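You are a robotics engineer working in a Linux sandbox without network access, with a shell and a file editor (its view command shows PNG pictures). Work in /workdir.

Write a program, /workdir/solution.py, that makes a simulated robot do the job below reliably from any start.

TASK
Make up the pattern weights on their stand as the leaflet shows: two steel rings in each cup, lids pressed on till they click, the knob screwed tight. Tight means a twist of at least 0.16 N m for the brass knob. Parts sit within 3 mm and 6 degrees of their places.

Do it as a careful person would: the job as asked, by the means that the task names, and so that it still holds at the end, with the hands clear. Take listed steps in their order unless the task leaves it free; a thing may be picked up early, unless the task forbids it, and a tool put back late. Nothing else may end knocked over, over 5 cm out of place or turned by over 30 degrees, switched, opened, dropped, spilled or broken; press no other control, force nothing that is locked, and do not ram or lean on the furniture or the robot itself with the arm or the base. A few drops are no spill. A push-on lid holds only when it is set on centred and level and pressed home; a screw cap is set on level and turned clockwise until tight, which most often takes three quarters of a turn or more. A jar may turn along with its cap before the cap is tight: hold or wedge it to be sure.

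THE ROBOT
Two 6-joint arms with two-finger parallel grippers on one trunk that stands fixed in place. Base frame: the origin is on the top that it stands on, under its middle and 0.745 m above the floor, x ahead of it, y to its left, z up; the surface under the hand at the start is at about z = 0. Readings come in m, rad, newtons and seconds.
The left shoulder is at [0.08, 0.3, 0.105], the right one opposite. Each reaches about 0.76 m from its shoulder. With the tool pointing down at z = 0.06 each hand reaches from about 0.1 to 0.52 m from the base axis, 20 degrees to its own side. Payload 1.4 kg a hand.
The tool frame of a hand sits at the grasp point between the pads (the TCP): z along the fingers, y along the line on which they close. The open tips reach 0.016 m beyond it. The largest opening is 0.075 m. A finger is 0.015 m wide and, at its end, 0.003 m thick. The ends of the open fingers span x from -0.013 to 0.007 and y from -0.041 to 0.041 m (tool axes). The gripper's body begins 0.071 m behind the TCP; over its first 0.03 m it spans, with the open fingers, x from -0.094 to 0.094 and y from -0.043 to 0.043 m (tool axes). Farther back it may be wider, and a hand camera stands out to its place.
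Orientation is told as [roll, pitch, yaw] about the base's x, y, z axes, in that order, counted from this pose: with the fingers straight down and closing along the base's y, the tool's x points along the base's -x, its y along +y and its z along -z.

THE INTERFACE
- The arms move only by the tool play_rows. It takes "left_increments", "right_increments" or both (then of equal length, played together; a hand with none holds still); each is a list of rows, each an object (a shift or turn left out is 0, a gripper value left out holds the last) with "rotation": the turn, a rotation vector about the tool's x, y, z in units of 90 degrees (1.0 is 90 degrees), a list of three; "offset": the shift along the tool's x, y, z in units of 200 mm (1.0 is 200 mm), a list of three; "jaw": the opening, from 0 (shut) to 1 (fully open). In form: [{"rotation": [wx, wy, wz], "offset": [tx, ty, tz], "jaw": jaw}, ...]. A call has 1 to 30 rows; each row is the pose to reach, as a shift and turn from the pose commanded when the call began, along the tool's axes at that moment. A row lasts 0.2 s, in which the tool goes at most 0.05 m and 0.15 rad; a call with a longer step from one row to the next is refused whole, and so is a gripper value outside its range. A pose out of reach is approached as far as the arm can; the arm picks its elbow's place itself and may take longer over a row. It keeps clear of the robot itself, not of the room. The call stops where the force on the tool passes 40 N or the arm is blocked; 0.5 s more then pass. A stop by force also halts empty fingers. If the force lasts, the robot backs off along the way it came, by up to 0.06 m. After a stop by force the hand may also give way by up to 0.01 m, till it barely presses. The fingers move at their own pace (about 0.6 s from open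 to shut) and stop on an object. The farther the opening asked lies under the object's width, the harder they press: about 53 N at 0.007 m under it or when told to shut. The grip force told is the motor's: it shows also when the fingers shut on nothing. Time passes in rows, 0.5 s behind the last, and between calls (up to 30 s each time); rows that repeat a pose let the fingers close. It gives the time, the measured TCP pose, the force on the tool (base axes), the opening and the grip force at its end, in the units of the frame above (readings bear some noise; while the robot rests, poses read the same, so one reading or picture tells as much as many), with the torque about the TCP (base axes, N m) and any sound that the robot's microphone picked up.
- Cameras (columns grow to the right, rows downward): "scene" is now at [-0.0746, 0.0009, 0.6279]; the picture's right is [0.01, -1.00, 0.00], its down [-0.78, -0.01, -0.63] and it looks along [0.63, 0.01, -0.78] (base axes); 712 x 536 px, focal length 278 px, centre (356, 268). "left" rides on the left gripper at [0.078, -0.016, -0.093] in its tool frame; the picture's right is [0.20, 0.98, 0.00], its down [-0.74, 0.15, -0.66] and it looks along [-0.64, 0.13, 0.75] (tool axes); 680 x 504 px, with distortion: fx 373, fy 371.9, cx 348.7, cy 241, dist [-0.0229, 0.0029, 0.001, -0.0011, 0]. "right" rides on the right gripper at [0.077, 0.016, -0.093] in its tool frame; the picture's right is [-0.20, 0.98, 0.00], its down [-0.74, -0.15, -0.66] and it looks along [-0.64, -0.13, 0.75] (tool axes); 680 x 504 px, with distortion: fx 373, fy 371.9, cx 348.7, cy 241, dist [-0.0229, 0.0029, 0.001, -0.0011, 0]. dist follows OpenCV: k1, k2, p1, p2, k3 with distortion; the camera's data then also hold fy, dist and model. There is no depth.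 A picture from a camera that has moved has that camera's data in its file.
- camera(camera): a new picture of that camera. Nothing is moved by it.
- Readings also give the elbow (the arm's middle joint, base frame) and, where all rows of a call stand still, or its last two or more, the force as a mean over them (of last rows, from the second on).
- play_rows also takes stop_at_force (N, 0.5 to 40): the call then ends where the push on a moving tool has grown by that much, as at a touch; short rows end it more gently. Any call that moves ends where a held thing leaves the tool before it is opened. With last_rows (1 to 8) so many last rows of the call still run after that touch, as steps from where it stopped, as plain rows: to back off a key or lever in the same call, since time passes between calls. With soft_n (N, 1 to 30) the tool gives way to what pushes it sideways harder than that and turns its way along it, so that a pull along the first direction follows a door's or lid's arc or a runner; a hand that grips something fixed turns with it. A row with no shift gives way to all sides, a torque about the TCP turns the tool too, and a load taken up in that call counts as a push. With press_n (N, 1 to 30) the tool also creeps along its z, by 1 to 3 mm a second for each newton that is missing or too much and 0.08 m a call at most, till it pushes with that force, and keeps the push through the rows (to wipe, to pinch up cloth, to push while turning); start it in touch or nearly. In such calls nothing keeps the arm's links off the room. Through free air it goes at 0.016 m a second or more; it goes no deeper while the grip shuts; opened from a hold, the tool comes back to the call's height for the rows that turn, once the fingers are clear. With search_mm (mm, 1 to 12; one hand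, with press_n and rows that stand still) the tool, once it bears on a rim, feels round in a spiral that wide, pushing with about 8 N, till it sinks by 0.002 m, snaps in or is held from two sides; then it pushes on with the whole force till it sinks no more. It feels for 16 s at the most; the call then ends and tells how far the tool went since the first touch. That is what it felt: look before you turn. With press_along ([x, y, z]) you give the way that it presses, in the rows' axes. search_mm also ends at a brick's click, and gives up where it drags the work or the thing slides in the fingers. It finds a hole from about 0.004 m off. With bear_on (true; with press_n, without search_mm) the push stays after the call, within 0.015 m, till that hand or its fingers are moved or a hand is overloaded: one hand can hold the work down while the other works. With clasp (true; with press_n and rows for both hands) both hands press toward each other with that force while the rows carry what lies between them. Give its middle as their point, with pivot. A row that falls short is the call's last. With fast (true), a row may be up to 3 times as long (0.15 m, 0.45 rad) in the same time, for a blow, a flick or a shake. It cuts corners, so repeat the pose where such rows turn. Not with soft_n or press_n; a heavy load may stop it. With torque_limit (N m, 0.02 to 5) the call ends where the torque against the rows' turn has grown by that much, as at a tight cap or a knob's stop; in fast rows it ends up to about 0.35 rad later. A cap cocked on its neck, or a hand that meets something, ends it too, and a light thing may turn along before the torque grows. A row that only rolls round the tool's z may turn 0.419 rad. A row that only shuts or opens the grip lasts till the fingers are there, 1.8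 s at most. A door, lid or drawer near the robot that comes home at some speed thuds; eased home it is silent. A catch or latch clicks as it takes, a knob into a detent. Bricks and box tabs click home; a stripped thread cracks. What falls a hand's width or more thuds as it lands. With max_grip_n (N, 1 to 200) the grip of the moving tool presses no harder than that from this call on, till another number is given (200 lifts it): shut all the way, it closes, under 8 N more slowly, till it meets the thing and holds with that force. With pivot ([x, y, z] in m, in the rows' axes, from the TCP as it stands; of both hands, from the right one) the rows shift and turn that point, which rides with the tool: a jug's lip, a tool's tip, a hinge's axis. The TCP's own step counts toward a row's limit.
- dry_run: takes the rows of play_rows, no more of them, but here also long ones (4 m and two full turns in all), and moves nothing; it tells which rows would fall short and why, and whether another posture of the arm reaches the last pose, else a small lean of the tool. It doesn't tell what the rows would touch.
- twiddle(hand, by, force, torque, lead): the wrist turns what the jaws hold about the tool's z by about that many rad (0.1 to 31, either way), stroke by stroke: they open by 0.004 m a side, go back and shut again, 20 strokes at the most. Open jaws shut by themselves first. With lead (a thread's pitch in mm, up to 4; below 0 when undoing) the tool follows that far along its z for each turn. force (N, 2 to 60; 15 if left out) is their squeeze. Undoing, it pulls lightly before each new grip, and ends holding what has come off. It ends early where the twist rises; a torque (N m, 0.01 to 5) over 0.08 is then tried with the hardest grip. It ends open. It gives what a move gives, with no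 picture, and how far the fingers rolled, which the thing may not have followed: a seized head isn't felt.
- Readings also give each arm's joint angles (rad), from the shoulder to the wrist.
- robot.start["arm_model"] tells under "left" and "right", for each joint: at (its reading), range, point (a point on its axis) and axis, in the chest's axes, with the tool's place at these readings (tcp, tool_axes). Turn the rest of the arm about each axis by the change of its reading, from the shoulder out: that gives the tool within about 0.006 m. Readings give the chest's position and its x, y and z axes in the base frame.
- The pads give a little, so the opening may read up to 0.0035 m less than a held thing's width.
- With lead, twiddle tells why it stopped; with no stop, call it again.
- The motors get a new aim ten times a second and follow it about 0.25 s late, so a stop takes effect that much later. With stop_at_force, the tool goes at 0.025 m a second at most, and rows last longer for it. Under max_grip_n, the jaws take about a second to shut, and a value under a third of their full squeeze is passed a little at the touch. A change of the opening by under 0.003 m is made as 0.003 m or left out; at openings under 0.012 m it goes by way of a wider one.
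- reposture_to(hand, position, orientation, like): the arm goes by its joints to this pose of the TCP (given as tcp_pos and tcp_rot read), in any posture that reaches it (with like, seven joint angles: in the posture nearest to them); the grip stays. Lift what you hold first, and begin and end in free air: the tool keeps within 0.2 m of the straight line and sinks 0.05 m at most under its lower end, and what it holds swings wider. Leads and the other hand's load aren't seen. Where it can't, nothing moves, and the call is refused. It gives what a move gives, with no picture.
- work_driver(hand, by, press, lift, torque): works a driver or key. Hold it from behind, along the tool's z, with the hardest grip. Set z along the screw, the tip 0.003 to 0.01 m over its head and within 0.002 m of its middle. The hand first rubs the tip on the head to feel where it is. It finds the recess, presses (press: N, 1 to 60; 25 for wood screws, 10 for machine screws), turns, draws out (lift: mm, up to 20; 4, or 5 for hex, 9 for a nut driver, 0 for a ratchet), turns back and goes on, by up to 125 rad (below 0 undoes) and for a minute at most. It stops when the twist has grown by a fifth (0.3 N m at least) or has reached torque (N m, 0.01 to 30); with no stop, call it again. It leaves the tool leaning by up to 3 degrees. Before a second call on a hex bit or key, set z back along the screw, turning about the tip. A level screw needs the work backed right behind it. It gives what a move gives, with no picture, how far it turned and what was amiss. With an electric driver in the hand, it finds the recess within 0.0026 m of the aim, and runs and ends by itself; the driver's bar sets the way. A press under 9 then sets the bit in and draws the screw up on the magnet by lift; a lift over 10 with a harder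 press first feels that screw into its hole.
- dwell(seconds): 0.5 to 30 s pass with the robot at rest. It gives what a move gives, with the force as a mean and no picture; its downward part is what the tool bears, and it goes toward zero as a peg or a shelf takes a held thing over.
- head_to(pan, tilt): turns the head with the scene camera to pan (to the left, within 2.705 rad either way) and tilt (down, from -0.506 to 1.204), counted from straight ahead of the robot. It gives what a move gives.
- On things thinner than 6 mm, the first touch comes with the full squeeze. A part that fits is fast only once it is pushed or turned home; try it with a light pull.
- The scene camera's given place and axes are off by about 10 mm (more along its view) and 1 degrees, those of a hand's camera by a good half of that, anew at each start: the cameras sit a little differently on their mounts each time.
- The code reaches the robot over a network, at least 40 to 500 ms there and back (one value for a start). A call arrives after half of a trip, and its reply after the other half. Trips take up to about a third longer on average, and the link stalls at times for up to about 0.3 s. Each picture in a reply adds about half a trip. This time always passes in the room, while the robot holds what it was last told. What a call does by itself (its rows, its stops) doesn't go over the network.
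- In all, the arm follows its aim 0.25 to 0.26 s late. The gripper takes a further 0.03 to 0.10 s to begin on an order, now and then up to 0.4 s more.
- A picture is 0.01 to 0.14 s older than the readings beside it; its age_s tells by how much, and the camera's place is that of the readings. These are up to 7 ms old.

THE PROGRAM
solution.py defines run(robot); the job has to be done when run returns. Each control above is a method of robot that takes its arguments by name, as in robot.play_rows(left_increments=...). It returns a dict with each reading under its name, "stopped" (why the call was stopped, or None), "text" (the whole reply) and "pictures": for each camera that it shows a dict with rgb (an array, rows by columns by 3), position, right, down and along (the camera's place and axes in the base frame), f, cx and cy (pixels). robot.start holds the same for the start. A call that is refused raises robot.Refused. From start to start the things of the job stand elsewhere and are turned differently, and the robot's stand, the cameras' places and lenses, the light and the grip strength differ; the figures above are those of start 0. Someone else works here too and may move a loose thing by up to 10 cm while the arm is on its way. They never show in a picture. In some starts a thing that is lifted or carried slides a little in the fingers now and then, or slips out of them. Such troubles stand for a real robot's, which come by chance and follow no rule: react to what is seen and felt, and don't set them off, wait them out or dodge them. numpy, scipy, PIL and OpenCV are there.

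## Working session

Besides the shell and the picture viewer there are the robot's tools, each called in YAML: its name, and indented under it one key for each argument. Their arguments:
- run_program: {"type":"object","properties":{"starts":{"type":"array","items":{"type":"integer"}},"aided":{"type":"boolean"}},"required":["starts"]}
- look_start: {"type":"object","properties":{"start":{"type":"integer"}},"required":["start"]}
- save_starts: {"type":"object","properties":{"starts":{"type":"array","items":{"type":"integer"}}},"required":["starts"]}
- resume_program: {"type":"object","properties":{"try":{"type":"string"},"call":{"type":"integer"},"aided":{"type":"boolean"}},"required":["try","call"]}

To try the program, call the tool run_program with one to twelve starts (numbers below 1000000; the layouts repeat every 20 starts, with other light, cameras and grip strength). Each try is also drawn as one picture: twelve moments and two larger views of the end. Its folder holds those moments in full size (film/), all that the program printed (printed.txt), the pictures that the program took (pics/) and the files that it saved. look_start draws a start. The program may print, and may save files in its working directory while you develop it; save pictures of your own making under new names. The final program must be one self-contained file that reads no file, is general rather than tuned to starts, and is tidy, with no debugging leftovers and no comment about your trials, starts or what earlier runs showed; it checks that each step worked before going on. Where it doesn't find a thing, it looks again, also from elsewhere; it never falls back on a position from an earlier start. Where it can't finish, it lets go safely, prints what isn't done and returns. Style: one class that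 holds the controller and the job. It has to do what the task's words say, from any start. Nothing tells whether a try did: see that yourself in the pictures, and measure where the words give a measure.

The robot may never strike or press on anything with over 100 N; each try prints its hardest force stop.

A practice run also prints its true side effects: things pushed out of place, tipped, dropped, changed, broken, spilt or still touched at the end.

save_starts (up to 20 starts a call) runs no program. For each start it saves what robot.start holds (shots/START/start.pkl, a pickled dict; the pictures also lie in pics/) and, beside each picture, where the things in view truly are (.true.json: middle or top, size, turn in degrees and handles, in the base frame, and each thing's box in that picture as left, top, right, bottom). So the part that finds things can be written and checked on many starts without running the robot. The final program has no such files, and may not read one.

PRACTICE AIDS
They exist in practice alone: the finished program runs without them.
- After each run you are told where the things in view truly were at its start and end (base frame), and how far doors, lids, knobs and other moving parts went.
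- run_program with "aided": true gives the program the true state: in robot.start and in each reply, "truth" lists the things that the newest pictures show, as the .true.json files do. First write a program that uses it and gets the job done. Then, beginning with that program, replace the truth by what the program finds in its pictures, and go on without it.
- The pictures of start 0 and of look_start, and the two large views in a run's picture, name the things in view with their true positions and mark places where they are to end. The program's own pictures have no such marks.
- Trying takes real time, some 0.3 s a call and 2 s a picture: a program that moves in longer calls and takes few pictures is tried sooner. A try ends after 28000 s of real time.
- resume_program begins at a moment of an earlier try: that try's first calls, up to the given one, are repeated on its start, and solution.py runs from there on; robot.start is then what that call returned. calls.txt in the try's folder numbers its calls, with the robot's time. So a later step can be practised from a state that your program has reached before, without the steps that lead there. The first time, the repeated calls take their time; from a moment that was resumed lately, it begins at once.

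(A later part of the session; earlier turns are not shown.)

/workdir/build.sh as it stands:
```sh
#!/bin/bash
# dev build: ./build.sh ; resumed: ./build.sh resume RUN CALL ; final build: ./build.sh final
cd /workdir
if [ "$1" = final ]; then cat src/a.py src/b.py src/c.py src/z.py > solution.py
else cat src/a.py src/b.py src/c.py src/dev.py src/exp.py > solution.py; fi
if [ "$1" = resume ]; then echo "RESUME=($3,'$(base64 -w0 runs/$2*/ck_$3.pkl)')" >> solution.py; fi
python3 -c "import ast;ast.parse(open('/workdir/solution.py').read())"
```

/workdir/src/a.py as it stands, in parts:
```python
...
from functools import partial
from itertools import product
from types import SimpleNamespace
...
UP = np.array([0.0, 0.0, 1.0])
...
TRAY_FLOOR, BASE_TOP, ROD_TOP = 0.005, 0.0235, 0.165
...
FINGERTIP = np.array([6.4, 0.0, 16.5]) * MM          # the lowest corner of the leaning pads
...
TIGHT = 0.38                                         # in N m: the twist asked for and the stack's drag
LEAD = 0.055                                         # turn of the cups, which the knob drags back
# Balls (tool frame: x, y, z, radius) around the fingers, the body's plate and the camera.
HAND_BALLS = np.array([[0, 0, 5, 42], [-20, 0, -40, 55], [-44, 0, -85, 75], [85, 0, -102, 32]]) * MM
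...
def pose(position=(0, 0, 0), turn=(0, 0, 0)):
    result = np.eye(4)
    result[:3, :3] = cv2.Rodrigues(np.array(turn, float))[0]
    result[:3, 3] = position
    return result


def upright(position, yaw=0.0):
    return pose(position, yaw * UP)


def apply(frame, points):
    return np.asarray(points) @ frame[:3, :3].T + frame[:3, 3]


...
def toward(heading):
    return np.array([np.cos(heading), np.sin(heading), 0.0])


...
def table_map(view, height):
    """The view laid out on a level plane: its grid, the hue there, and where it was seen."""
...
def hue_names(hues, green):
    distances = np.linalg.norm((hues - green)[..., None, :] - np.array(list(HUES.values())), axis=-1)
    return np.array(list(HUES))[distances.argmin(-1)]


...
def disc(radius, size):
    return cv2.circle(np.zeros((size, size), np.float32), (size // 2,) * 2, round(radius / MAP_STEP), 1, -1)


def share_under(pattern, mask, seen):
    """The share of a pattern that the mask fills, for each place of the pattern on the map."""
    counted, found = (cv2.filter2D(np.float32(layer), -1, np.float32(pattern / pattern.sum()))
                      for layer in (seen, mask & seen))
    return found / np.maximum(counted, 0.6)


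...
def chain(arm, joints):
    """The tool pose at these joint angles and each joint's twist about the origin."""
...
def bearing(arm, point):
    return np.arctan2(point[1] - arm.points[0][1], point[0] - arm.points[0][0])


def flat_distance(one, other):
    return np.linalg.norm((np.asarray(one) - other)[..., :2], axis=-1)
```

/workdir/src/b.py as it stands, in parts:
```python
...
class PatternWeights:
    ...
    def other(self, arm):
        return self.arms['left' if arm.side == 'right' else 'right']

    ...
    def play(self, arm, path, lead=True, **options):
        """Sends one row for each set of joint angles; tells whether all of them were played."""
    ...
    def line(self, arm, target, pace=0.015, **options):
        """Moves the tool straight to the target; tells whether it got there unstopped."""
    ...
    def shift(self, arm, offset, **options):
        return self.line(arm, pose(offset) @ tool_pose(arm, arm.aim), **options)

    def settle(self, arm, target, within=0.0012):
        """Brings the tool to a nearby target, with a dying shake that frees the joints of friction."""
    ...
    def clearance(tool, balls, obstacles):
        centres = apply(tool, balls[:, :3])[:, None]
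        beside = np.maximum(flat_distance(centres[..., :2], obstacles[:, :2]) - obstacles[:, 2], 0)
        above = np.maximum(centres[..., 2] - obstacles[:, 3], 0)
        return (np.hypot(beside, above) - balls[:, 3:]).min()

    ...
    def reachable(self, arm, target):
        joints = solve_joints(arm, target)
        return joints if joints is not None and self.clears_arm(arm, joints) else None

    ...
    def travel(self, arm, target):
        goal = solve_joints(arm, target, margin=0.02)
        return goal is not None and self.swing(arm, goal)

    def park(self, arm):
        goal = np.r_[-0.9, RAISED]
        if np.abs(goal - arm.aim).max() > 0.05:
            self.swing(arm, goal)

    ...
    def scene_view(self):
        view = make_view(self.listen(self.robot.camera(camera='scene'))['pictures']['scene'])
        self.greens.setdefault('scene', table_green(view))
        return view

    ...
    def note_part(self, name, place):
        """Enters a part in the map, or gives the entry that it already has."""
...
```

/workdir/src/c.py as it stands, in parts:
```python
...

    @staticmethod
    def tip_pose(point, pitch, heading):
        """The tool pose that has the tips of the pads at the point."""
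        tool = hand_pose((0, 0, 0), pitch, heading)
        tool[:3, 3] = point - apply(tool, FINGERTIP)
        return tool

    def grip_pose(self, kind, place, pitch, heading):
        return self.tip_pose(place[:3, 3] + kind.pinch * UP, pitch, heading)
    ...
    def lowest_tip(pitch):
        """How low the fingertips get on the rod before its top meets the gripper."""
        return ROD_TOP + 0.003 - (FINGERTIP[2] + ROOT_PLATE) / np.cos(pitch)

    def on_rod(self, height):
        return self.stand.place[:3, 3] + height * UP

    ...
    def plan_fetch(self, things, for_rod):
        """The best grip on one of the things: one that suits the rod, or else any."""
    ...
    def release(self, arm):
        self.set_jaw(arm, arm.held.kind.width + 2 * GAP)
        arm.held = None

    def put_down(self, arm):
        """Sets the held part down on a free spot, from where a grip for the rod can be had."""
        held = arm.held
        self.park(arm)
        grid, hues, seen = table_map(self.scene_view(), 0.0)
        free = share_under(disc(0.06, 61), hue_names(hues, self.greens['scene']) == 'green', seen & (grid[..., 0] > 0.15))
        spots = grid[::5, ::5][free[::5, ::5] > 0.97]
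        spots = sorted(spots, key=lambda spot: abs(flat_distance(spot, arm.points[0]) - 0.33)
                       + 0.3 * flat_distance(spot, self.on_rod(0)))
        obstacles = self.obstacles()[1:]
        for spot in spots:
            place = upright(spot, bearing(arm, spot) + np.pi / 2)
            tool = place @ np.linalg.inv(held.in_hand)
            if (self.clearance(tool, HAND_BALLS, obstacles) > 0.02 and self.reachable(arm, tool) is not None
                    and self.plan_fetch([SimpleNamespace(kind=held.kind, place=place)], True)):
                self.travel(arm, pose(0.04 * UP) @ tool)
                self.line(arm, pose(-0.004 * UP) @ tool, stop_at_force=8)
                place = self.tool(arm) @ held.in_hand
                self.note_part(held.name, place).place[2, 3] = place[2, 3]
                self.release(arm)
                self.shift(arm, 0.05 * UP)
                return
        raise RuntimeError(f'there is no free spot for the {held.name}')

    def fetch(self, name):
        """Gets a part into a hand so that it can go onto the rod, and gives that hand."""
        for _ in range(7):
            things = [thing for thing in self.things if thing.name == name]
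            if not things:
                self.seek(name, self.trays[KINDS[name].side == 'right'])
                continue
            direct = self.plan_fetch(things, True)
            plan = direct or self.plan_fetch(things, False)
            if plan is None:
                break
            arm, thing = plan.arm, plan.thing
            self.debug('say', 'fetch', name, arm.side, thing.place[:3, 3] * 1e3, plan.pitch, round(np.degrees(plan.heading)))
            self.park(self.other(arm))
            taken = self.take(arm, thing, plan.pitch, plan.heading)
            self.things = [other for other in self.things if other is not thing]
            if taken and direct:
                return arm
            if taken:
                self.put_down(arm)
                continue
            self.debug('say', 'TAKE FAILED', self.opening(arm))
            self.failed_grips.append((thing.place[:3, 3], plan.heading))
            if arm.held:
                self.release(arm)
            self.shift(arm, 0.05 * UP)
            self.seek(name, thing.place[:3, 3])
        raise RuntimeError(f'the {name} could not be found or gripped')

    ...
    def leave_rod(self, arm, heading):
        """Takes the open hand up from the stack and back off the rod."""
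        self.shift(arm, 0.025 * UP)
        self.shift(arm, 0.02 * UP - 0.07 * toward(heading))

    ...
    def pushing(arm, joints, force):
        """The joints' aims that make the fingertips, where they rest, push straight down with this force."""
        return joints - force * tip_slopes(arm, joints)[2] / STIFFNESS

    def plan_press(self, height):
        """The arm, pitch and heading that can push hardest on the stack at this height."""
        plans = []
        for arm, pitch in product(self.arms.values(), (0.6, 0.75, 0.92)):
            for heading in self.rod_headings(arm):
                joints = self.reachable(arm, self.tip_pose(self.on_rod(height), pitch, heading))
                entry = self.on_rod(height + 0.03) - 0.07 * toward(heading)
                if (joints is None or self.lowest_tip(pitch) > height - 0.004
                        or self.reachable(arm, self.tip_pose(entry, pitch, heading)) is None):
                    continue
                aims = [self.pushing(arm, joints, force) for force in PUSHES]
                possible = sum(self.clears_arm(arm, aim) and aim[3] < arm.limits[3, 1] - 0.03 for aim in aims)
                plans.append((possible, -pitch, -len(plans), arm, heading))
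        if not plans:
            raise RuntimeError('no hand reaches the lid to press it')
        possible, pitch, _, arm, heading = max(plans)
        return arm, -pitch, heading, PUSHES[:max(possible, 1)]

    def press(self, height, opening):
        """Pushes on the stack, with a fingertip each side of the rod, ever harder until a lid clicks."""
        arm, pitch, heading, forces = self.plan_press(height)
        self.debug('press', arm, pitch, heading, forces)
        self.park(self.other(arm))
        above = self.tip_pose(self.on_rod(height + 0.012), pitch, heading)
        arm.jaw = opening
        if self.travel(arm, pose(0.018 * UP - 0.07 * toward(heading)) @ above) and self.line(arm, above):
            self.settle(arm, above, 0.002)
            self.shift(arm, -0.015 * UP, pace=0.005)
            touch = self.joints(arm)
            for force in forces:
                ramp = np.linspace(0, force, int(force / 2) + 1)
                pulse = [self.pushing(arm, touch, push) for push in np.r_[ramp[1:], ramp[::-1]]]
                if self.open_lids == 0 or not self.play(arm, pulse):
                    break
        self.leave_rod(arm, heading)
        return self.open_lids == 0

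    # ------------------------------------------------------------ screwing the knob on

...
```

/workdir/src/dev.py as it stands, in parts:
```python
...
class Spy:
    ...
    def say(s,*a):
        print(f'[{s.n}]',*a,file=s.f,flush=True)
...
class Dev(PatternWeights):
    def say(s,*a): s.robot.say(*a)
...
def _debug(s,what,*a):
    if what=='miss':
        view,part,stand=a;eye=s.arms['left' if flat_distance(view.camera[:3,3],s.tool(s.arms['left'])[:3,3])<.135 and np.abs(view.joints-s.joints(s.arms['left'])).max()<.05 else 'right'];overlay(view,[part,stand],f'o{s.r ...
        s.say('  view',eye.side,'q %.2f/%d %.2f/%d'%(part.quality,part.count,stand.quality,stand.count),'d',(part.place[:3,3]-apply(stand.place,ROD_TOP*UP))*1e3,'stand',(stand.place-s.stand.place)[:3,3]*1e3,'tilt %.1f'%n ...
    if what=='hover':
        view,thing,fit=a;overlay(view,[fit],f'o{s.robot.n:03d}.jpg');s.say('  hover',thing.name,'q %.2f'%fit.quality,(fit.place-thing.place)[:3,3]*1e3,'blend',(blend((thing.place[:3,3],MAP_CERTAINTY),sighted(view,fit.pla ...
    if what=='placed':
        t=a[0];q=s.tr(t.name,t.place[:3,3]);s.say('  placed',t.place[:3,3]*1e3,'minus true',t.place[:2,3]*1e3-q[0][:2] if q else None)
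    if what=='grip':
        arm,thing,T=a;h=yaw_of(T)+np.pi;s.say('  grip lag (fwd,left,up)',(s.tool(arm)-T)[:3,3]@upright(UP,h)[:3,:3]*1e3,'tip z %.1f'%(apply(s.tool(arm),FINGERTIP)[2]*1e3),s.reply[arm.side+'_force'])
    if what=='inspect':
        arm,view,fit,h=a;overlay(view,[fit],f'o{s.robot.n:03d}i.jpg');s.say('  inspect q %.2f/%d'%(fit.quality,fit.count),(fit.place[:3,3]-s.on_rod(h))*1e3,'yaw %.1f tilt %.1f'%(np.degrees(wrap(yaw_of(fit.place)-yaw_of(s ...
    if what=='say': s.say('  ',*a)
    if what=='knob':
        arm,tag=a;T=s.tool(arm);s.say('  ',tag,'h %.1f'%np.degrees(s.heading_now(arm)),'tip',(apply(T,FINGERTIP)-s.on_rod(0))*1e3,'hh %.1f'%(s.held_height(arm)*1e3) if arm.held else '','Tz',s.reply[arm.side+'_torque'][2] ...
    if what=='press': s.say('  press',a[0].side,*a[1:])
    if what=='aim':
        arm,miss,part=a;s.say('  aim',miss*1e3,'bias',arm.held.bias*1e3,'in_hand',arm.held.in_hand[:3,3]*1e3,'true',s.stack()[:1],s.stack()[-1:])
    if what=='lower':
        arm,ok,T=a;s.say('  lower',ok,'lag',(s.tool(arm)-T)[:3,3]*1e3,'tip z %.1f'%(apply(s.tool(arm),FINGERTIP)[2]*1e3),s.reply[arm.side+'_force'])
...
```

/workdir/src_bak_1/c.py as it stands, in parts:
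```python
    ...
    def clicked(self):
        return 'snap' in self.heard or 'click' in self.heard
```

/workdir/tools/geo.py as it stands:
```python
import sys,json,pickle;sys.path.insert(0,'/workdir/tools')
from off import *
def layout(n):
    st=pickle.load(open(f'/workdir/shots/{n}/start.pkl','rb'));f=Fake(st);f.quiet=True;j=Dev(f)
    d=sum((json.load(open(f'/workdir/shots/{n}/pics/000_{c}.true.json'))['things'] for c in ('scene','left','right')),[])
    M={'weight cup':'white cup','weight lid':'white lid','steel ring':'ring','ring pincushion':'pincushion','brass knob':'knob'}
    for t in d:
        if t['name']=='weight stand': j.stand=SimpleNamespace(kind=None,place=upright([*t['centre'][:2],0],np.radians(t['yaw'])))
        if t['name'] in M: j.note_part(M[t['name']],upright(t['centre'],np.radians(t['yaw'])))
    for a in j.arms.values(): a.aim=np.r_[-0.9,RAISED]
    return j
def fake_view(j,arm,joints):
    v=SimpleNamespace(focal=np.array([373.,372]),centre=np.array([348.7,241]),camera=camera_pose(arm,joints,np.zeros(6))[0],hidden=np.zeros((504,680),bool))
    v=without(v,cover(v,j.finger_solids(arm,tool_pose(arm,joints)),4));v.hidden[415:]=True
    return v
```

```bash
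cd /workdir; nproc; python3 - <<'E'
import re
c=open('src/c.py').read()
a=c.index('    def plan_press(self, height):'); b=c.index('    # ------------------------------------------------------------ screwing the knob on')
c=c[:a]+'''    def plan_press(self, height):
        """The arm, pitch and heading that have room to push on the stack at this height."""
        plans = []
        for arm, pitch, turn in product(self.arms.values(), (0.6, 0.75, 0.92), np.linspace(-0.75, 0.75, 7)):
            heading = bearing(arm, self.on_rod(0)) + turn
            joints = self.reachable(arm, self.tip_pose(self.on_rod(height), pitch, heading))
            entry = self.tip_pose(self.on_rod(height + 0.03) - 0.07 * toward(heading), pitch, heading)
            if joints is None or self.lowest_tip(pitch) > height - 0.004 or self.reachable(arm, entry) is None:
                continue
            aim = self.pushing(arm, joints, PUSH)
            cramped = max(0.17 - self.camera_room(arm, aim), 0.1 * (aim[3] + 0.1 - arm.limits[3, 1]), 0)
            plans.append((50 * cramped + pitch + 0.3 * abs(turn), arm, pitch, heading))
        if not plans:
            raise RuntimeError('no hand reaches the lid to press it')
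        return min(plans, key=lambda plan: plan[0])[1:]

    def press(self, height, opening):
        """Pushes on the stack with a fingertip each side of the rod; tells whether the lids have clicked.

        A lid stays as deep as it is at its click, so the push comes at once and in full.
        """
        arm, pitch, heading = self.plan_press(height)
        self.debug('press', arm, pitch, heading)
        self.park(self.other(arm))
        above = self.tip_pose(self.on_rod(height + 0.013), pitch, heading)
        arm.jaw = opening
        if self.travel(arm, pose(0.018 * UP - 0.07 * toward(heading)) @ above) and self.line(arm, above):
            self.settle(arm, above, 0.002)
            self.shift(arm, -0.011 * UP, pace=0.005)
            touch = self.joints(arm)
            self.debug('touch', arm, height)
            self.play(arm, [self.pushing(arm, touch, PUSH * share) for share in PULSE], fast=True)
            self.debug('touch', arm, height)
        self.leave_rod(arm, heading)
        return self.open_lids == 0

'''+c[b:]
a=c.index('    def put_down(self, arm):'); b=c.index('    def fetch(self, name):')
c=c[:a]+'''    def free_spots(self, arm):
        """Tool poses that set the held part down on the bare table, where it can be gripped for the rod."""
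        held, obstacles = arm.held, self.obstacles()[1:]
        grid, hues, seen = table_map(self.scene_view(), 0.0)
        green = hue_names(hues, self.greens['scene']) == 'green'
        free = share_under(disc(0.06, 61), green, seen & (grid[..., 0] > 0.15)) > 0.97
        for spot in sorted(grid[::5, ::5][free[::5, ::5]], key=lambda spot: (
                abs(flat_distance(spot, arm.points[0]) - 0.33) + 0.3 * flat_distance(spot, self.on_rod(0)))):
            place = upright(spot, bearing(arm, spot) + np.pi / 2)
            tool = place @ np.linalg.inv(held.in_hand)
            if (self.clearance(tool, HAND_BALLS, obstacles) > 0.02 and self.reachable(arm, tool) is not None
                    and self.plan_fetch([SimpleNamespace(kind=held.kind, place=place)], True)):
                yield tool

    def put_down(self, arm):
        """Sets the held part down on a free spot and lets go of it there."""
        self.park(arm)
        for tool in islice(self.free_spots(arm), 0, 30, 6):
            if self.travel(arm, pose(0.04 * UP) @ tool):
                self.line(arm, pose(-0.004 * UP) @ tool, stop_at_force=8)
            place = self.tool(arm) @ arm.held.in_hand
            if place[2, 3] < TRAY_FLOOR + 0.003:
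                self.note_part(arm.held.name, place).place[2, 3] = place[2, 3]
                self.release(arm)
                self.shift(arm, 0.05 * UP)
                return
        raise RuntimeError(f'there is no free spot for the {arm.held.name}')

'''+c[b:]
open('src/c.py','w').write(c)
s=open('src/a.py').read()
s=s.replace('from itertools import product','from itertools import islice, product')
s=re.sub(r'PUSHES = .*\n','''PUSH = 28                                            # on a lid, in newtons
PULSE = (0.07, 0.55, 1, 1, 1, 0.55, 0.2, 0)          # the shares of that push, row by row
''',s)
s=s.replace('LEAD = 0.055 ','LEAD = 0.025 ')
open('src/a.py','w').write(s)
s=open('src/b.py').read()
s=s.replace('''    @staticmethod
    def clears_arm(arm, joints):
        """The camera, on its stalk, has to stay off the arm's own base."""
        return flat_distance((chain(arm, joints)[0] @ arm.mount)[:3, 3], arm.points[0]) > 0.13
''','''    @staticmethod
    def camera_room(arm, joints):
        """How far the camera, on its stalk, is from the arm's own base."""
        return flat_distance((chain(arm, joints)[0] @ arm.mount)[:3, 3], arm.points[0])

    def clears_arm(self, arm, joints):
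        return self.camera_room(arm, joints) > 0.13
''')
open('src/b.py','w').write(s)
s=open('src/dev.py').read()
s=s.replace("    if what=='press':","    if what=='touch': s.say('  touch',(apply(s.tool(a[0]),FINGERTIP)-s.on_rod(a[1]))*1e3,s.reply[a[0].side+'_force'])\n    if what=='press':")
open('src/dev.py','w').write(s)
E
./build.sh; cat > my/p2.py <<'E'
import sys;sys.path.insert(0,'/workdir/tools')
from geo import *
for n in range(20):
    j=layout(n)
    out=[]
    for height in (0.059,0.0945,0.130,0.155):
        arm,p,h=j.plan_press(height)
        q=j.reachable(arm,j.tip_pose(j.on_rod(height),p,h));a=j.pushing(arm,q,28)
        out.append('%s %.2f %.2f r%.3f'%(arm.side[0],p,h-bearing(arm,j.on_rod(0)),j.camera_room(arm,a)))
    print(n,out)
E
python3 my/p2.py
```

```text
2
0 ['r 0.92 0.00 r0.228', 'l 0.60 0.00 r0.204', 'l 0.60 0.00 r0.213', 'l 0.60 0.00 r0.219']
1 ['l 0.92 0.00 r0.170', 'l 0.60 0.00 r0.247', 'l 0.60 0.00 r0.257', 'l 0.60 0.00 r0.264']
2 ['r 0.92 0.00 r0.186', 'r 0.60 0.00 r0.264', 'r 0.60 0.00 r0.274', 'r 0.60 0.00 r0.281']
3 ['l 0.92 -0.75 r0.193', 'l 0.60 0.00 r0.193', 'l 0.60 0.00 r0.202', 'l 0.60 0.00 r0.209']
4 ['r 0.92 0.00 r0.201', 'l 0.60 0.00 r0.178', 'l 0.60 0.00 r0.187', 'l 0.60 0.00 r0.193']
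5 ['r 0.92 0.00 r0.229', 'l 0.60 0.00 r0.193', 'l 0.60 0.00 r0.201', 'l 0.60 0.00 r0.208']
6 ['l 0.92 -0.75 r0.179', 'l 0.60 0.00 r0.177', 'l 0.60 0.00 r0.185', 'l 0.60 0.00 r0.191']
7 ['l 0.92 0.25 r0.169', 'l 0.60 0.00 r0.231', 'l 0.60 0.00 r0.240', 'l 0.60 0.00 r0.247']
8 ['r 0.92 0.00 r0.183', 'l 0.60 0.00 r0.234', 'l 0.60 0.00 r0.243', 'l 0.60 0.00 r0.250']
9 ['l 0.92 0.25 r0.176', 'l 0.60 0.00 r0.238', 'l 0.60 0.00 r0.248', 'l 0.60 0.00 r0.254']
10 ['r 0.92 0.00 r0.187', 'r 0.60 0.00 r0.265', 'r 0.60 0.00 r0.275', 'l 0.60 0.00 r0.172']
11 ['l 0.92 0.00 r0.174', 'l 0.60 0.00 r0.251', 'l 0.60 0.00 r0.260', 'l 0.60 0.00 r0.268']
12 ['r 0.92 0.00 r0.217', 'r 0.60 0.00 r0.298', 'r 0.60 0.00 r0.308', 'r 0.60 0.00 r0.316']
13 ['r 0.92 0.00 r0.250', 'r 0.60 0.00 r0.333', 'r 0.60 0.00 r0.344', 'r 0.60 0.00 r0.353']
14 ['l 0.92 -0.50 r0.176', 'l 0.60 0.00 r0.223', 'l 0.60 0.00 r0.232', 'l 0.60 0.00 r0.238']
15 ['r 0.92 0.00 r0.220', 'l 0.60 0.00 r0.188', 'l 0.60 0.00 r0.197', 'l 0.60 0.00 r0.203']
16 ['l 0.92 0.00 r0.205', 'l 0.60 0.00 r0.284', 'l 0.60 0.00 r0.294', 'l 0.60 0.00 r0.302']
17 ['r 0.92 -0.25 r0.177', 'l 0.60 0.00 r0.184', 'l 0.60 0.00 r0.193', 'l 0.60 0.00 r0.199']
18 ['r 0.92 0.00 r0.222', 'l 0.60 0.00 r0.201', 'l 0.60 0.00 r0.210', 'l 0.60 0.00 r0.217']
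19 ['l 0.92 0.00 r0.186', 'l 0.60 0.00 r0.264', 'l 0.60 0.00 r0.274', 'l 0.60 0.00 r0.281']
```

run_program:
  starts: [13,2,6,0,1,3,4,5]
  aided: true

```text
start 13: the program ran to its end; ended at 1906 s after 639 calls; force stops 0; side effects: none; picture: runs/044_start13/film.png
truly, at the start (base frame, m): weight stand middle [0.341, 0.146, 0.083], turned -94.0 degrees; weight cup middle [0.302, 0.33, 0.018], turned -93.0 degrees; steel ring middle [0.32, -0.053, 0.009], turned -101.0 degrees; steel ring middle [0.414, -0.071, 0.009], turned -101.0 degrees; steel ring middle [0.307, -0.124, 0.009], turned -101.0 degrees; steel ring middle [0.4, -0.142, 0.009], turned -101.0 degrees; weight cup middle [0.307, 0.422, 0.018], turned -93.0 degrees; steel ring middle [0.293, -0.195, 0.009], turned -101.0 degrees; steel ring middle [0.387, -0.212, 0.009], turned -101.0 degrees; ring pincushion middle [0.374, -0.28, 0.018], turned -101.0 degrees; weight lid middle [0.407, 0.417, 0.012], turned -93.0 degrees; weight lid middle [0.402, 0.325, 0.012], turned -93.0 degrees; weight lid middle [0.411, 0.509, 0.012], turned -93.0 degrees; brass knob middle [0.281, -0.262, 0.015], turned -101.0 degrees; cup tray middle [0.357, 0.419, 0.007], turned -93.0 degrees; ring tray middle [0.35, -0.166, 0.007], turned -101.0 degrees
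truly, at the end (base frame, m): weight stand middle [0.341, 0.146, 0.083], turned -94.0 degrees; weight cup middle [0.342, 0.146, 0.037], turned -153.0 degrees; weight cup middle [0.342, 0.145, 0.072], turned -154.0 degrees; weight cup middle [0.342, 0.146, 0.106], turned -92.0 degrees; ring pincushion middle [0.342, 0.146, 0.142], turned -19.0 degrees; weight lid middle [0.342, 0.146, 0.052], turned -153.0 degrees; weight lid middle [0.342, 0.145, 0.086], turned -93.0 degrees; weight lid middle [0.342, 0.146, 0.122], turned -153.0 degrees; brass knob middle [0.341, 0.146, 0.165], turned -24.0 degrees; cup tray middle [0.357, 0.419, 0.007], turned -93.0 degrees; ring tray middle [0.35, -0.165, 0.007], turned -101.0 degrees

start 2: the program ran to its end; ended at 1787 s after 605 calls; force stops 0; side effects: none; picture: runs/044_start2/film.png
truly, at the start (base frame, m): weight stand middle [0.324, 0.078, 0.083], turned -85.0 degrees; weight cup middle [0.236, 0.266, 0.018], turned -91.0 degrees; steel ring middle [0.295, -0.104, 0.009], turned -103.0 degrees; steel ring middle [0.388, -0.125, 0.009], turned -103.0 degrees; steel ring middle [0.279, -0.174, 0.009], turned -103.0 degrees; steel ring middle [0.372, -0.195, 0.009], turned -103.0 degrees; weight cup middle [0.238, 0.358, 0.018], turned -91.0 degrees; steel ring middle [0.263, -0.244, 0.009], turned -103.0 degrees; steel ring middle [0.356, -0.265, 0.009], turned -103.0 degrees; ring pincushion middle [0.34, -0.333, 0.018], turned -103.0 degrees; weight lid middle [0.338, 0.356, 0.012], turned -91.0 degrees; weight lid middle [0.336, 0.264, 0.012], turned -91.0 degrees; weight lid middle [0.34, 0.448, 0.012], turned -91.0 degrees; brass knob middle [0.248, -0.312, 0.015], turned -103.0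 degrees; ring tray middle [0.32, -0.217, 0.007], turned -103.0 degrees; cup tray middle [0.288, 0.357, 0.007], turned -91.0 degrees
truly, at the end (base frame, m): weight stand middle [0.324, 0.078, 0.083], turned -85.0 degrees; weight cup middle [0.324, 0.078, 0.037], turned 157.0 degrees; weight cup middle [0.324, 0.077, 0.072], turned 157.0 degrees; weight cup middle [0.324, 0.078, 0.106], turned 156.0 degrees; ring pincushion middle [0.324, 0.077, 0.142], turned -34.0 degrees; weight lid middle [0.324, 0.078, 0.052], turned 157.0 degrees; weight lid middle [0.324, 0.077, 0.086], turned -143.0 degrees; weight lid middle [0.324, 0.078, 0.122], turned -144.0 degrees; brass knob middle [0.324, 0.078, 0.165], turned -8.0 degrees; cup tray middle [0.288, 0.357, 0.007], turned -91.0 degrees; ring tray middle [0.321, -0.217, 0.007], turned -103.0 degrees

start 6: the program ran to its end; ended at 1410 s after 529 calls; force stops 0; side effects: none; picture: runs/044_start6/film.png
truly, at the start (base frame, m): weight stand middle [0.248, -0.024, 0.083], turned -94.0 degrees; weight cup middle [0.198, 0.165, 0.018], turned -94.0 degrees; steel ring middle [0.234, -0.193, 0.009], turned -99.0 degrees; steel ring middle [0.328, -0.209, 0.009], turned -99.0 degrees; weight cup middle [0.212, 0.349, 0.018], turned -94.0 degrees; steel ring middle [0.223, -0.264, 0.009], turned -99.0 degrees; steel ring middle [0.317, -0.28, 0.009], turned -99.0 degrees; weight cup middle [0.205, 0.257, 0.018], turned -94.0 degrees; steel ring middle [0.211, -0.335, 0.009], turned -99.0 degrees; steel ring middle [0.305, -0.351, 0.009], turned -99.0 degrees; ring pincushion middle [0.294, -0.419, 0.018], turned -99.0 degrees; weight lid middle [0.305, 0.249, 0.012], turned -94.0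 degrees; weight lid middle [0.298, 0.158, 0.012], turned -94.0 degrees; weight lid middle [0.312, 0.341, 0.012], turned -94.0 degrees; ring tray middle [0.267, -0.305, 0.007], turned -99.0 degrees; cup tray middle [0.255, 0.253, 0.007], turned -94.0 degrees
truly, at the end (base frame, m): weight stand middle [0.248, -0.024, 0.083], turned -94.0 degrees; weight cup middle [0.248, -0.024, 0.037], turned -153.0 degrees; weight cup middle [0.249, -0.024, 0.072], turned -93.0 degrees; weight cup middle [0.248, -0.025, 0.106], turned 147.0 degrees; ring pincushion middle [0.248, -0.025, 0.14], turned -18.0 degrees; weight lid middle [0.248, -0.024, 0.052], turned -153.0 degrees; weight lid middle [0.249, -0.024, 0.086], turned -153.0 degrees; weight lid middle [0.248, -0.025, 0.121], turned -153.0 degrees; brass knob middle [0.248, -0.024, 0.17], turned 5.0 degrees; cup tray middle [0.255, 0.253, 0.007], turned -94.0 degrees; pattern weight set leaflet middle [0.529, 0.002, 0.133], turned -89.0 degrees; ring tray middle [0.268, -0.305, 0.007], turned -99.0 degrees
Not done: knob (row 2 steps farther than a row can; nothing moved).

start 0: the program ran to its end; ended at 1354 s after 540 calls; force stops 0; side effects: none; picture: runs/044_start0/film.png
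truly, at the start (base frame, m): weight stand middle [0.395, 0.078, 0.083], turned -102.0 degrees; weight cup middle [0.3, 0.301, 0.018], turned -101.0 degrees; steel ring middle [0.324, -0.131, 0.009], turned -91.0 degrees; steel ring middle [0.419, -0.133, 0.009], turned -91.0 degrees; weight cup middle [0.333, 0.482, 0.018], turned -101.0 degrees; steel ring middle [0.323, -0.203, 0.009], turned -91.0 degrees; steel ring middle [0.418, -0.205, 0.009], turned -91.0 degrees; weight cup middle [0.316, 0.391, 0.018], turned -101.0 degrees; steel ring middle [0.322, -0.275, 0.009], turned -91.0 degrees; steel ring middle [0.417, -0.277, 0.009], turned -91.0 degrees; ring pincushion middle [0.415, -0.346, 0.018], turned -91.0 degrees; weight lid middle [0.415, 0.373, 0.012], turned -101.0 degrees; weight lid middle [0.398, 0.282, 0.012], turned -101.0 degrees; weight lid middle [0.431, 0.463, 0.012], turned -101.0 degrees; brass knob middle [0.32, -0.344, 0.015], turned -91.0 degrees; ring tray middle [0.372, -0.237, 0.007], turned -91.0 degrees
truly, at the end (base frame, m): weight stand middle [0.395, 0.078, 0.083], turned -102.0 degrees; weight cup middle [0.395, 0.078, 0.037], turned -161.0 degrees; weight cup middle [0.395, 0.079, 0.072], turned -160.0 degrees; weight cup middle [0.395, 0.078, 0.106], turned -161.0 degrees; ring pincushion middle [0.396, 0.078, 0.14], turned -27.0 degrees; weight lid middle [0.395, 0.078, 0.052], turned -160.0 degrees; weight lid middle [0.395, 0.079, 0.086], turned -101.0 degrees; weight lid middle [0.395, 0.078, 0.121], turned -160.0 degrees; brass knob middle [0.395, 0.078, 0.17], turned 41.0 degrees; cup tray middle [0.365, 0.382, 0.007], turned -101.0 degrees; ring tray middle [0.372, -0.237, 0.007], turned -91.0 degrees
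Not done: knob (the knob did not come tight).

start 1: the program ran to its end; ended at 1477 s after 561 calls; force stops 0; side effects: none; picture: runs/044_start1/film.png
truly, at the start (base frame, m): weight stand middle [0.356, -0.032, 0.083], turned -82.0 degrees; weight cup middle [0.345, 0.164, 0.018], turned -77.0 degrees; steel ring middle [0.325, -0.211, 0.009], turned -85.0 degrees; steel ring middle [0.42, -0.204, 0.009], turned -85.0 degrees; weight cup middle [0.304, 0.344, 0.018], turned -77.0 degrees; steel ring middle [0.331, -0.283, 0.009], turned -85.0 degrees; steel ring middle [0.426, -0.275, 0.009], turned -85.0 degrees; weight cup middle [0.324, 0.254, 0.018], turned -77.0 degrees; steel ring middle [0.337, -0.355, 0.009], turned -85.0 degrees; steel ring middle [0.431, -0.347, 0.009], turned -85.0 degrees; ring pincushion middle [0.437, -0.416, 0.018], turned -85.0 degrees; weight lid middle [0.422, 0.276, 0.012], turned -77.0 degrees; weight lid middle [0.442, 0.187, 0.012], turned -77.0 degrees; weight lid middle [0.401, 0.366, 0.012], turned -77.0 degrees; brass knob middle [0.342, -0.423, 0.015], turned -85.0 degrees; cup tray middle [0.373, 0.265, 0.007], turned -77.0 degrees
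truly, at the end (base frame, m): weight stand middle [0.356, -0.032, 0.083], turned -82.0 degrees; weight cup middle [0.356, -0.032, 0.037], turned -80.0 degrees; weight cup middle [0.356, -0.031, 0.072], turned -81.0 degrees; weight cup middle [0.356, -0.031, 0.106], turned -141.0 degrees; ring pincushion middle [0.356, -0.032, 0.14], turned -26.0 degrees; weight lid middle [0.356, -0.032, 0.052], turned -141.0 degrees; weight lid middle [0.356, -0.031, 0.086], turned -141.0 degrees; weight lid middle [0.356, -0.031, 0.121], turned -141.0 degrees; brass knob middle [0.356, -0.032, 0.165], turned -25.0 degrees; ring tray middle [0.384, -0.312, 0.007], turned -85.0 degrees; cup tray middle [0.373, 0.265, 0.007], turned -77.0 degrees

start 3: the program ran to its end; ended at 1514 s after 550 calls; force stops 0; side effects: none; picture: runs/044_start3/film.png
truly, at the start (base frame, m): weight stand middle [0.288, -0.018, 0.083], turned -95.0 degrees; weight cup middle [0.26, 0.169, 0.018], turned -91.0 degrees; steel ring middle [0.263, -0.229, 0.009], turned -86.0 degrees; steel ring middle [0.357, -0.222, 0.009], turned -86.0 degrees; weight cup middle [0.264, 0.353, 0.018], turned -91.0 degrees; steel ring middle [0.268, -0.301, 0.009], turned -86.0 degrees; steel ring middle [0.363, -0.293, 0.009], turned -86.0 degrees; weight cup middle [0.262, 0.261, 0.018], turned -91.0 degrees; steel ring middle [0.274, -0.372, 0.009], turned -86.0 degrees; steel ring middle [0.368, -0.365, 0.009], turned -86.0 degrees; ring pincushion middle [0.374, -0.434, 0.018], turned -86.0 degrees; weight lid middle [0.362, 0.258, 0.012], turned -91.0 degrees; weight lid middle [0.36, 0.166, 0.012], turned -91.0 degrees; weight lid middle [0.364, 0.35, 0.012], turned -91.0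 degrees; ring tray middle [0.32, -0.33, 0.007], turned -86.0 degrees; cup tray middle [0.312, 0.26, 0.007], turned -91.0 degrees
truly, at the end (base frame, m): weight stand middle [0.234, -0.027, 0.083], turned -89.0 degrees; weight cup middle [0.235, -0.027, 0.037], turned -147.0 degrees; weight cup middle [0.234, -0.027, 0.072], turned 153.0 degrees; weight cup middle [0.234, -0.027, 0.106], turned -87.0 degrees; ring pincushion middle [0.234, -0.027, 0.14], turned -5.0 degrees; weight lid middle [0.235, -0.027, 0.052], turned -147.0 degrees; weight lid middle [0.234, -0.027, 0.086], turned -147.0 degrees; weight lid middle [0.234, -0.027, 0.121], turned -147.0 degrees; brass knob middle [0.234, -0.027, 0.17], turned -36.0 degrees; cup tray middle [0.312, 0.26, 0.007], turned -91.0 degrees; ring tray middle [0.321, -0.33, 0.007], turned -86.0 degrees; pattern weight set leaflet middle [0.569, -0.044, 0.133], turned -88.0 degrees
Not done: knob (row 2 steps farther than a row can; nothing moved).

start 4: the program ran to its end; ended at 1462 s after 519 calls; force stops 0; side effects: none; picture: runs/044_start4/film.png
truly, at the start (base frame, m): weight stand middle [0.359, 0.072, 0.083], turned -91.0 degrees; weight cup middle [0.279, 0.299, 0.018], turned -105.0 degrees; steel ring middle [0.29, -0.105, 0.009], turned -88.0 degrees; steel ring middle [0.385, -0.102, 0.009], turned -88.0 degrees; weight cup middle [0.326, 0.477, 0.018], turned -105.0 degrees; steel ring middle [0.293, -0.177, 0.009], turned -88.0 degrees; steel ring middle [0.388, -0.174, 0.009], turned -88.0 degrees; weight cup middle [0.302, 0.388, 0.018], turned -105.0 degrees; steel ring middle [0.295, -0.249, 0.009], turned -88.0 degrees; steel ring middle [0.39, -0.246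, 0.009], turned -88.0 degrees; ring pincushion middle [0.393, -0.315, 0.018], turned -88.0 degrees; weight lid middle [0.399, 0.363, 0.012], turned -105.0 degrees; weight lid middle [0.376, 0.274, 0.012], turned -105.0 degrees; weight lid middle [0.423, 0.452, 0.012], turned -105.0 degrees; brass knob middle [0.298, -0.318, 0.015], turned -88.0 degrees; cup tray middle [0.351, 0.375, 0.007], turned -105.0 degrees
truly, at the end (base frame, m): weight stand middle [0.359, 0.072, 0.083], turned -91.0 degrees; weight cup middle [0.359, 0.072, 0.037], turned 151.0 degrees; weight cup middle [0.359, 0.072, 0.072], turned 151.0 degrees; weight cup middle [0.359, 0.072, 0.106], turned 151.0 degrees; ring pincushion middle [0.36, 0.072, 0.14], turned -34.0 degrees; weight lid middle [0.359, 0.072, 0.052], turned 150.0 degrees; weight lid middle [0.359, 0.072, 0.086], turned -149.0 degrees; weight lid middle [0.359, 0.072, 0.121], turned 151.0 degrees; brass knob middle [0.359, 0.072, 0.17], turned -60.0 degrees; cup tray middle [0.351, 0.375, 0.007], turned -105.0 degrees; ring tray middle [0.344, -0.208, 0.007], turned -88.0 degrees
Not done: knob (row 2 steps farther than a row can; nothing moved).

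start 5: the program ran to its end; ended at 1684 s after 600 calls; force stops 0; side effects: none; picture: runs/044_start5/film.png
truly, at the start (base frame, m): weight stand middle [0.387, 0.086, 0.083], turned -78.0 degrees; weight cup middle [0.294, 0.295, 0.018], turned -82.0 degrees; steel ring middle [0.282, -0.138, 0.009], turned -80.0 degrees; steel ring middle [0.375, -0.121, 0.009], turned -80.0 degrees; steel ring middle [0.295, -0.209, 0.009], turned -80.0 degrees; steel ring middle [0.388, -0.191, 0.009], turned -80.0 degrees; weight cup middle [0.282, 0.386, 0.018], turned -82.0 degrees; steel ring middle [0.308, -0.279, 0.009], turned -80.0 degrees; steel ring middle [0.401, -0.262, 0.009], turned -80.0 degrees; ring pincushion middle [0.414, -0.33, 0.018], turned -80.0 degrees; weight lid middle [0.381, 0.4, 0.012], turned -82.0 degrees; weight lid middle [0.393, 0.308, 0.012], turned -82.0 degrees; weight lid middle [0.368, 0.491, 0.012], turned -82.0 degrees; brass knob middle [0.32, -0.347, 0.015], turned -80.0 degrees; ring tray middle [0.35, -0.232, 0.007], turned -80.0 degrees; cup tray middle [0.331, 0.393, 0.007], turned -82.0 degrees
truly, at the end (base frame, m): weight stand middle [0.387, 0.086, 0.083], turned -78.0 degrees; weight cup middle [0.387, 0.086, 0.037], turned -77.0 degrees; weight cup middle [0.387, 0.086, 0.072], turned 167.0 degrees; weight cup middle [0.386, 0.086, 0.106], turned 168.0 degrees; ring pincushion middle [0.387, 0.086, 0.14], turned 17.0 degrees; weight lid middle [0.387, 0.086, 0.052], turned -137.0 degrees; weight lid middle [0.387, 0.086, 0.086], turned -135.0 degrees; weight lid middle [0.386, 0.086, 0.121], turned -133.0 degrees; brass knob middle [0.387, 0.086, 0.165], turned -22.0 degrees;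 cup tray middle [0.331, 0.393, 0.007], turned -82.0 degrees; ring tray middle [0.35, -0.232, 0.007], turned -80.0 degrees
```

```bash
cd /workdir; for s in 6 3 4 0; do echo "== $s"; awk '/checkpoint knob started/{f=1} f' runs/044_start$s/log.txt | grep -v stroke | cut -c1-250 | head -24; grep -c stroke runs/044_start$s/log.txt; done
```

```text
== 6
[524] checkpoint knob started 1403.3
[524] REFUSED right joints [116.   -8.6 180.7  94.  218.6  64.6] path [116.1  -9.9 181.8  93.5 218.2  63.1] [  74.1    4.5  163.7  116.7   97.8 -109.3] 
  File "solution.py", line 1609, in screw_knob
    self.run_knob_down(arm, grip_at)
  File "solution.py", line 1558, in run_knob_down
    start = self.wind_back(arm, grip_at, high)
  File "solution.py", line 1547, in wind_back
    if self.circle(arm, grip_at, heading, 0.125):
  File "solution.py", line 1513, in circle
    return self.play(arm, path + path[-1:] * rest, **options)

[525]   ~play right 3 from [  74.1    4.5  163.7  116.7   97.8 -109.3] to [  74.1    4.5  163.7  116.7   97.8 -109.3] off [ 42.1 -13.1  17.2 -23.4 120.9 173.9]
[526]   ~play right 3 from [  74.1    5.2  157.9  121.7   97.8 -109.3] to [  74.1    6.2  151.8  126.9   97.8 -109.3] off [ 43.2 -13.9  20.1 -26.  121.  174.6]
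[527]   ~play right 6 from [  76.3    1.4  155.3  126.7   98.5 -106.8] to [ 87.1 -16.5 166.1 127.1 102.8 -94.8] off [ 43.3  38.7 -31.8  -7.3 120.3 176.6]
[528]   ! play_rows {} None ['right hand out of reach, approached as far as the arm can: row 5 (row 5: joint 4 at its end (1 is at the shoulder); short by 0.02 m and 0.105 rad)']
[528]   ~play right 32 from [ 84.2 -16.7 166.1 126.9 103.7 -93.2] to [-90. -27. 168. 113. 157.   0.] off [229.6  43.3 -27.8  39.3  75.3 135.4]
[528] end 1410.0 867.2110543251038
0
== 3
[545] checkpoint knob started 1506.6
[545] REFUSED right joints [121.4 -17.9 188.9  90.6 218.6  81.3] path [121.5 -19.4 190.2  89.5 218.2  79.9] [ 76.8  -5.9 173.4 110.9  97.9 -88.9] 
  File "solution.py", line 1609, in screw_knob
    self.run_knob_down(arm, grip_at)
  File "solution.py", line 1558, in run_knob_down
    start = self.wind_back(arm, grip_at, high)
  File "solution.py", line 1547, in wind_back
    if self.circle(arm, grip_at, heading, 0.125):
  File "solution.py", line 1513, in circle
    return self.play(arm, path + path[-1:] * rest, **options)

[546]   ~play right 3 from [ 76.8  -5.9 173.4 110.9  97.9 -88.9] to [ 76.8  -5.9 173.4 110.9  97.9 -88.9] off [ 44.7 -11.8  15.3 -20.  120.8 170.6]
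[547]   ~play right 3 from [ 76.8  -5.2 167.7 115.9  97.9 -88.9] to [ 76.8  -4.3 161.7 120.9  97.9 -88.9] off [ 45.8 -13.2  18.2 -22.9 121.1 171.2]
[548]   ~play right 6 from [ 79.1  -9.  164.7 121.2  98.8 -86.3] to [ 91.  -26.7 173.3 123.3 103.7 -73.5] off [ 46.8  37.1 -27.6  -6.9 120.7 174.4]
[549]   ! play_rows {} None ['right hand out of reach, approached as far as the arm can: row 4 (row 4: joint 4 at its end (1 is at the shoulder); short by 0.005 m and 0.017 rad)']
[549]   ~play right 31 from [ 87.9 -26.7 173.3 123.1 104.6 -72.2] to [-90. -27. 168. 113. 157.   0.] off [235.4  34.4 -21.8  38.9  76.7 150.7]
[549] end 1513.7 992.5710752010345
0
== 4
[512] checkpoint knob started 1445.4
[512] REFUSED right joints [104.5  40.2 122.9  93.3 214.4  65.6] path [104.3  38.6 125.7  90.3 213.2  63.3] [  74.4   61.    86.1  129.3   96.6 -100.5] 
  File "solution.py", line 1609, in screw_knob
    self.run_knob_down(arm, grip_at)
  File "solution.py", line 1558, in run_knob_down
    start = self.wind_back(arm, grip_at, high)
  File "solution.py", line 1547, in wind_back
    if self.circle(arm, grip_at, heading, 0.125):
  File "solution.py", line 1513, in circle
    return self.play(arm, path + path[-1:] * rest, **options)

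[513]   ~play right 3 from [  74.4   61.    86.1  129.3   96.6 -100.5] to [  74.4   61.    86.1  129.3   96.6 -100.5] off [ 30.  -20.9  36.9 -36.  117.8 166.1]
[514]   ~play right 3 from [  74.4   63.9   75.9  136.5   96.6 -100.5] to [  74.4   68.3   62.9  145.2   96.6 -100.5] off [ 30.7 -27.8  51.7 -46.8 117.8 166.3]
[515]   ! play_rows {} None ['right hand out of reach, approached as far as the arm can: row 4 (row 4: joint 4 at its end (1 is at the shoulder); short by 0.007 m and 0.0 rad)']
[515]   ~play right 6 from [ 76.1  60.   75.5 139.8  97.2 -98.6] to [ 83.8  35.7 106.6 128.2 100.3 -90. ] off [ 28.1  46.6 -73.3  13.1 118.  162.1]
[518] end 1461.8 877.3799481391907
0
== 0
[518] checkpoint knob started 1290.0
[520]   ~play right 4 from [ 69.1  83.3  52.  142.7 106.  -69.8] to [ 68.9  80.8  54.8 141.1 104.9 -70.6] off [ 0.  -4.   8.9 -7.   0.   0.4]
[526]   ~play right 4 from [ 68.9  82.3  54.6 142.5 105.1 -70.6] to [ 68.9  80.8  54.8 141.1 104.9 -70.6] off [-0.  -5.1  6.  -6.6 -0.4  0. ]
[527]   ! play_rows {'max_grip_n': 14} stopped in row 14 (right hand): the held thing left the tool; the commanded pose is now the measured one []
[527]   ~play right 17 from [ 68.9  80.8  54.8 141.1 104.9 -70.6] to [ 92.9  85.6  45.6 147.5 212.5  87. ] off [ -2.9 -24.7  41.2 -35.4 -11.3 -28.7]
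[527] checkpoint knob run down 1320.9
[530]   ~play right 9 from [ 68.9  80.8  54.8 141.1 104.9 -70.6] to [ 73.7  58.4  96.2 106.4 127.2 -32.2] off [ 0.7 -4.3  5.7 -6.1  0.  -0.7]
[533]    friction [3. 1. 1. 4.]
[534]   ~play right 16 from [ 92.9  85.6  45.5 147.5 212.5  87. ] to [ 68.5  88.4  40.1 151.  102.6 -75.7] off [ 0.1 -2.   6.  -3.2  0.1 -0. ]
[540] end 1353.8 844.8530879020691
3
```

```bash
cd /workdir; awk '/checkpoint pincushion/{f=1} f' runs/044_start0/log.txt | cut -c1-230 | head -50; sed -n '526,541p' runs/044_start0/calls.txt | cut -c1-200
```

```text
[491] checkpoint pincushion 1217.7
[491]    fetch knob right [ 325.5 -346.3    5. ] 0.7 -10
[495]   hover knob q 0.71 [ 0.7 -1.1 -1.5] blend [-0.2 -0.6 -0. ]
[499]   settle 3 [1.2 0.6 0.5]
[500]   hover knob q 0.74 [ 1.3 -1.   1.5] blend [ 1.2 -1.   1.2]
[500]   placed [ 324.  -346.7    7.4] minus true [ 4.  -2.7]
[501]   settle 1 [0.5 0.9 0.2]
[502]   grip lag (fwd,left,up) [-1.3  1.3 -2.3] tip z 10.1 [-0.1, 0.4, 1.5]
[510]   settle 3 [ 1.2 -0.2 -0.7]
[512]   view right q 0.92/39 0.71/45 d [-0.4  0.7  9.5] stand [2.5 1.4 1.9] tilt 1.6
[512]   view left q 1.00/12 0.94/95 d [ 0.6  0.4 10.8] stand [-0.  -1.  -0.1] tilt 1.7
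[512]   aim [-0.3  0.5 10.4] bias [1.8 0.3 1.6] in_hand [ 6.1  0.5 19.2] true [('stand', 395, 78, 83, -102.0, 0)] [('knob', 394, 79, 185, -32.0, 1)]
[513]   lower True lag [ 0.7 -0.2  4. ] tip z 164.6 [-1.3, -0.4, 2.9]
[514]    set h 48.3 tip [  1.7  -1.6 164.6] hh -3.9 Tz -0.04 o 0.0266 s83:-102 c37:-161 c72:-160 c106:-161 p140:-35 k171:-31
[515]    turned h 8.0 tip [ -0.4  -0.1 164.5] hh -4.1 Tz 0.0 o 0.0266 s83:-102 c37:-161 c72:-160 c106:-161 p140:-35 k170:-69
[516]    pulled h 8.1 tip [ -0.6   0.5 164.6] hh -3.9 Tz 0.01 o 0.0265 s83:-102 c37:-161 c72:-160 c106:-161 p140:-35 k170:-68
[518] checkpoint knob started 1290.0
[520]   ~play right 4 from [ 69.1  83.3  52.  142.7 106.  -69.8] to [ 68.9  80.8  54.8 141.1 104.9 -70.6] off [ 0.  -4.   8.9 -7.   0.   0.4]
[521]    stroke h -0.5 tip [  2.6   0.2 162.6]  Tz 0.09 o 0.0276 s83:-102 c37:-161 c72:-160 c106:-161 p140:-35 k170:-158
[524]    stroke h 1.9 tip [ -6.2  -4.8 143.9]  Tz 0.09 o 0.0266 s83:-102 c37:-161 c72:-160 c106:-161 p140:-34 k170:108
[526]   ~play right 4 from [ 68.9  82.3  54.6 142.5 105.1 -70.6] to [ 68.9  80.8  54.8 141.1 104.9 -70.6] off [-0.  -5.1  6.  -6.6 -0.4  0. ]
[527]   ! play_rows {'max_grip_n': 14} stopped in row 14 (right hand): the held thing left the tool; the commanded pose is now the measured one []
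[527]   ~play right 17 from [ 68.9  80.8  54.8 141.1 104.9 -70.6] to [ 92.9  85.6  45.6 147.5 212.5  87. ] off [ -2.9 -24.7  41.2 -35.4 -11.3 -28.7]
[527]    stroke h 12.8 tip [  8.6   0.5 181.2]  Tz 0.02 o 0.0 s83:-102 c37:-161 c72:-160 c106:-161 p140:-28 k170:48
[527] checkpoint knob run down 1320.9
[530]   ~play right 9 from [ 68.9  80.8  54.8 141.1 104.9 -70.6] to [ 73.7  58.4  96.2 106.4 127.2 -32.2] off [ 0.7 -4.3  5.7 -6.1  0.  -0.7]
[533]    friction [3. 1. 1. 4.]
[534]   ~play right 16 from [ 92.9  85.6  45.5 147.5 212.5  87. ] to [ 68.5  88.4  40.1 151.  102.6 -75.7] off [ 0.1 -2.   6.  -3.2  0.1 -0. ]
[540] end 1353.8 844.8530879020691
526 1315.6 s play_rows
527 1320.9 s play_rows
528 1324.5 s play_rows
529 1325.9 s play_rows
530 1328.3 s play_rows
531 1330.8 s play_rows
532 1333.4 s play_rows
533 1336.0 s play_rows
534 1339.8 s play_rows
535 1341.1 s play_rows
536 1342.5 s play_rows
537 1344.0 s play_rows
538 1346.0 s play_rows
539 1352.4 s play_rows
540 1353.8 s play_rows
```

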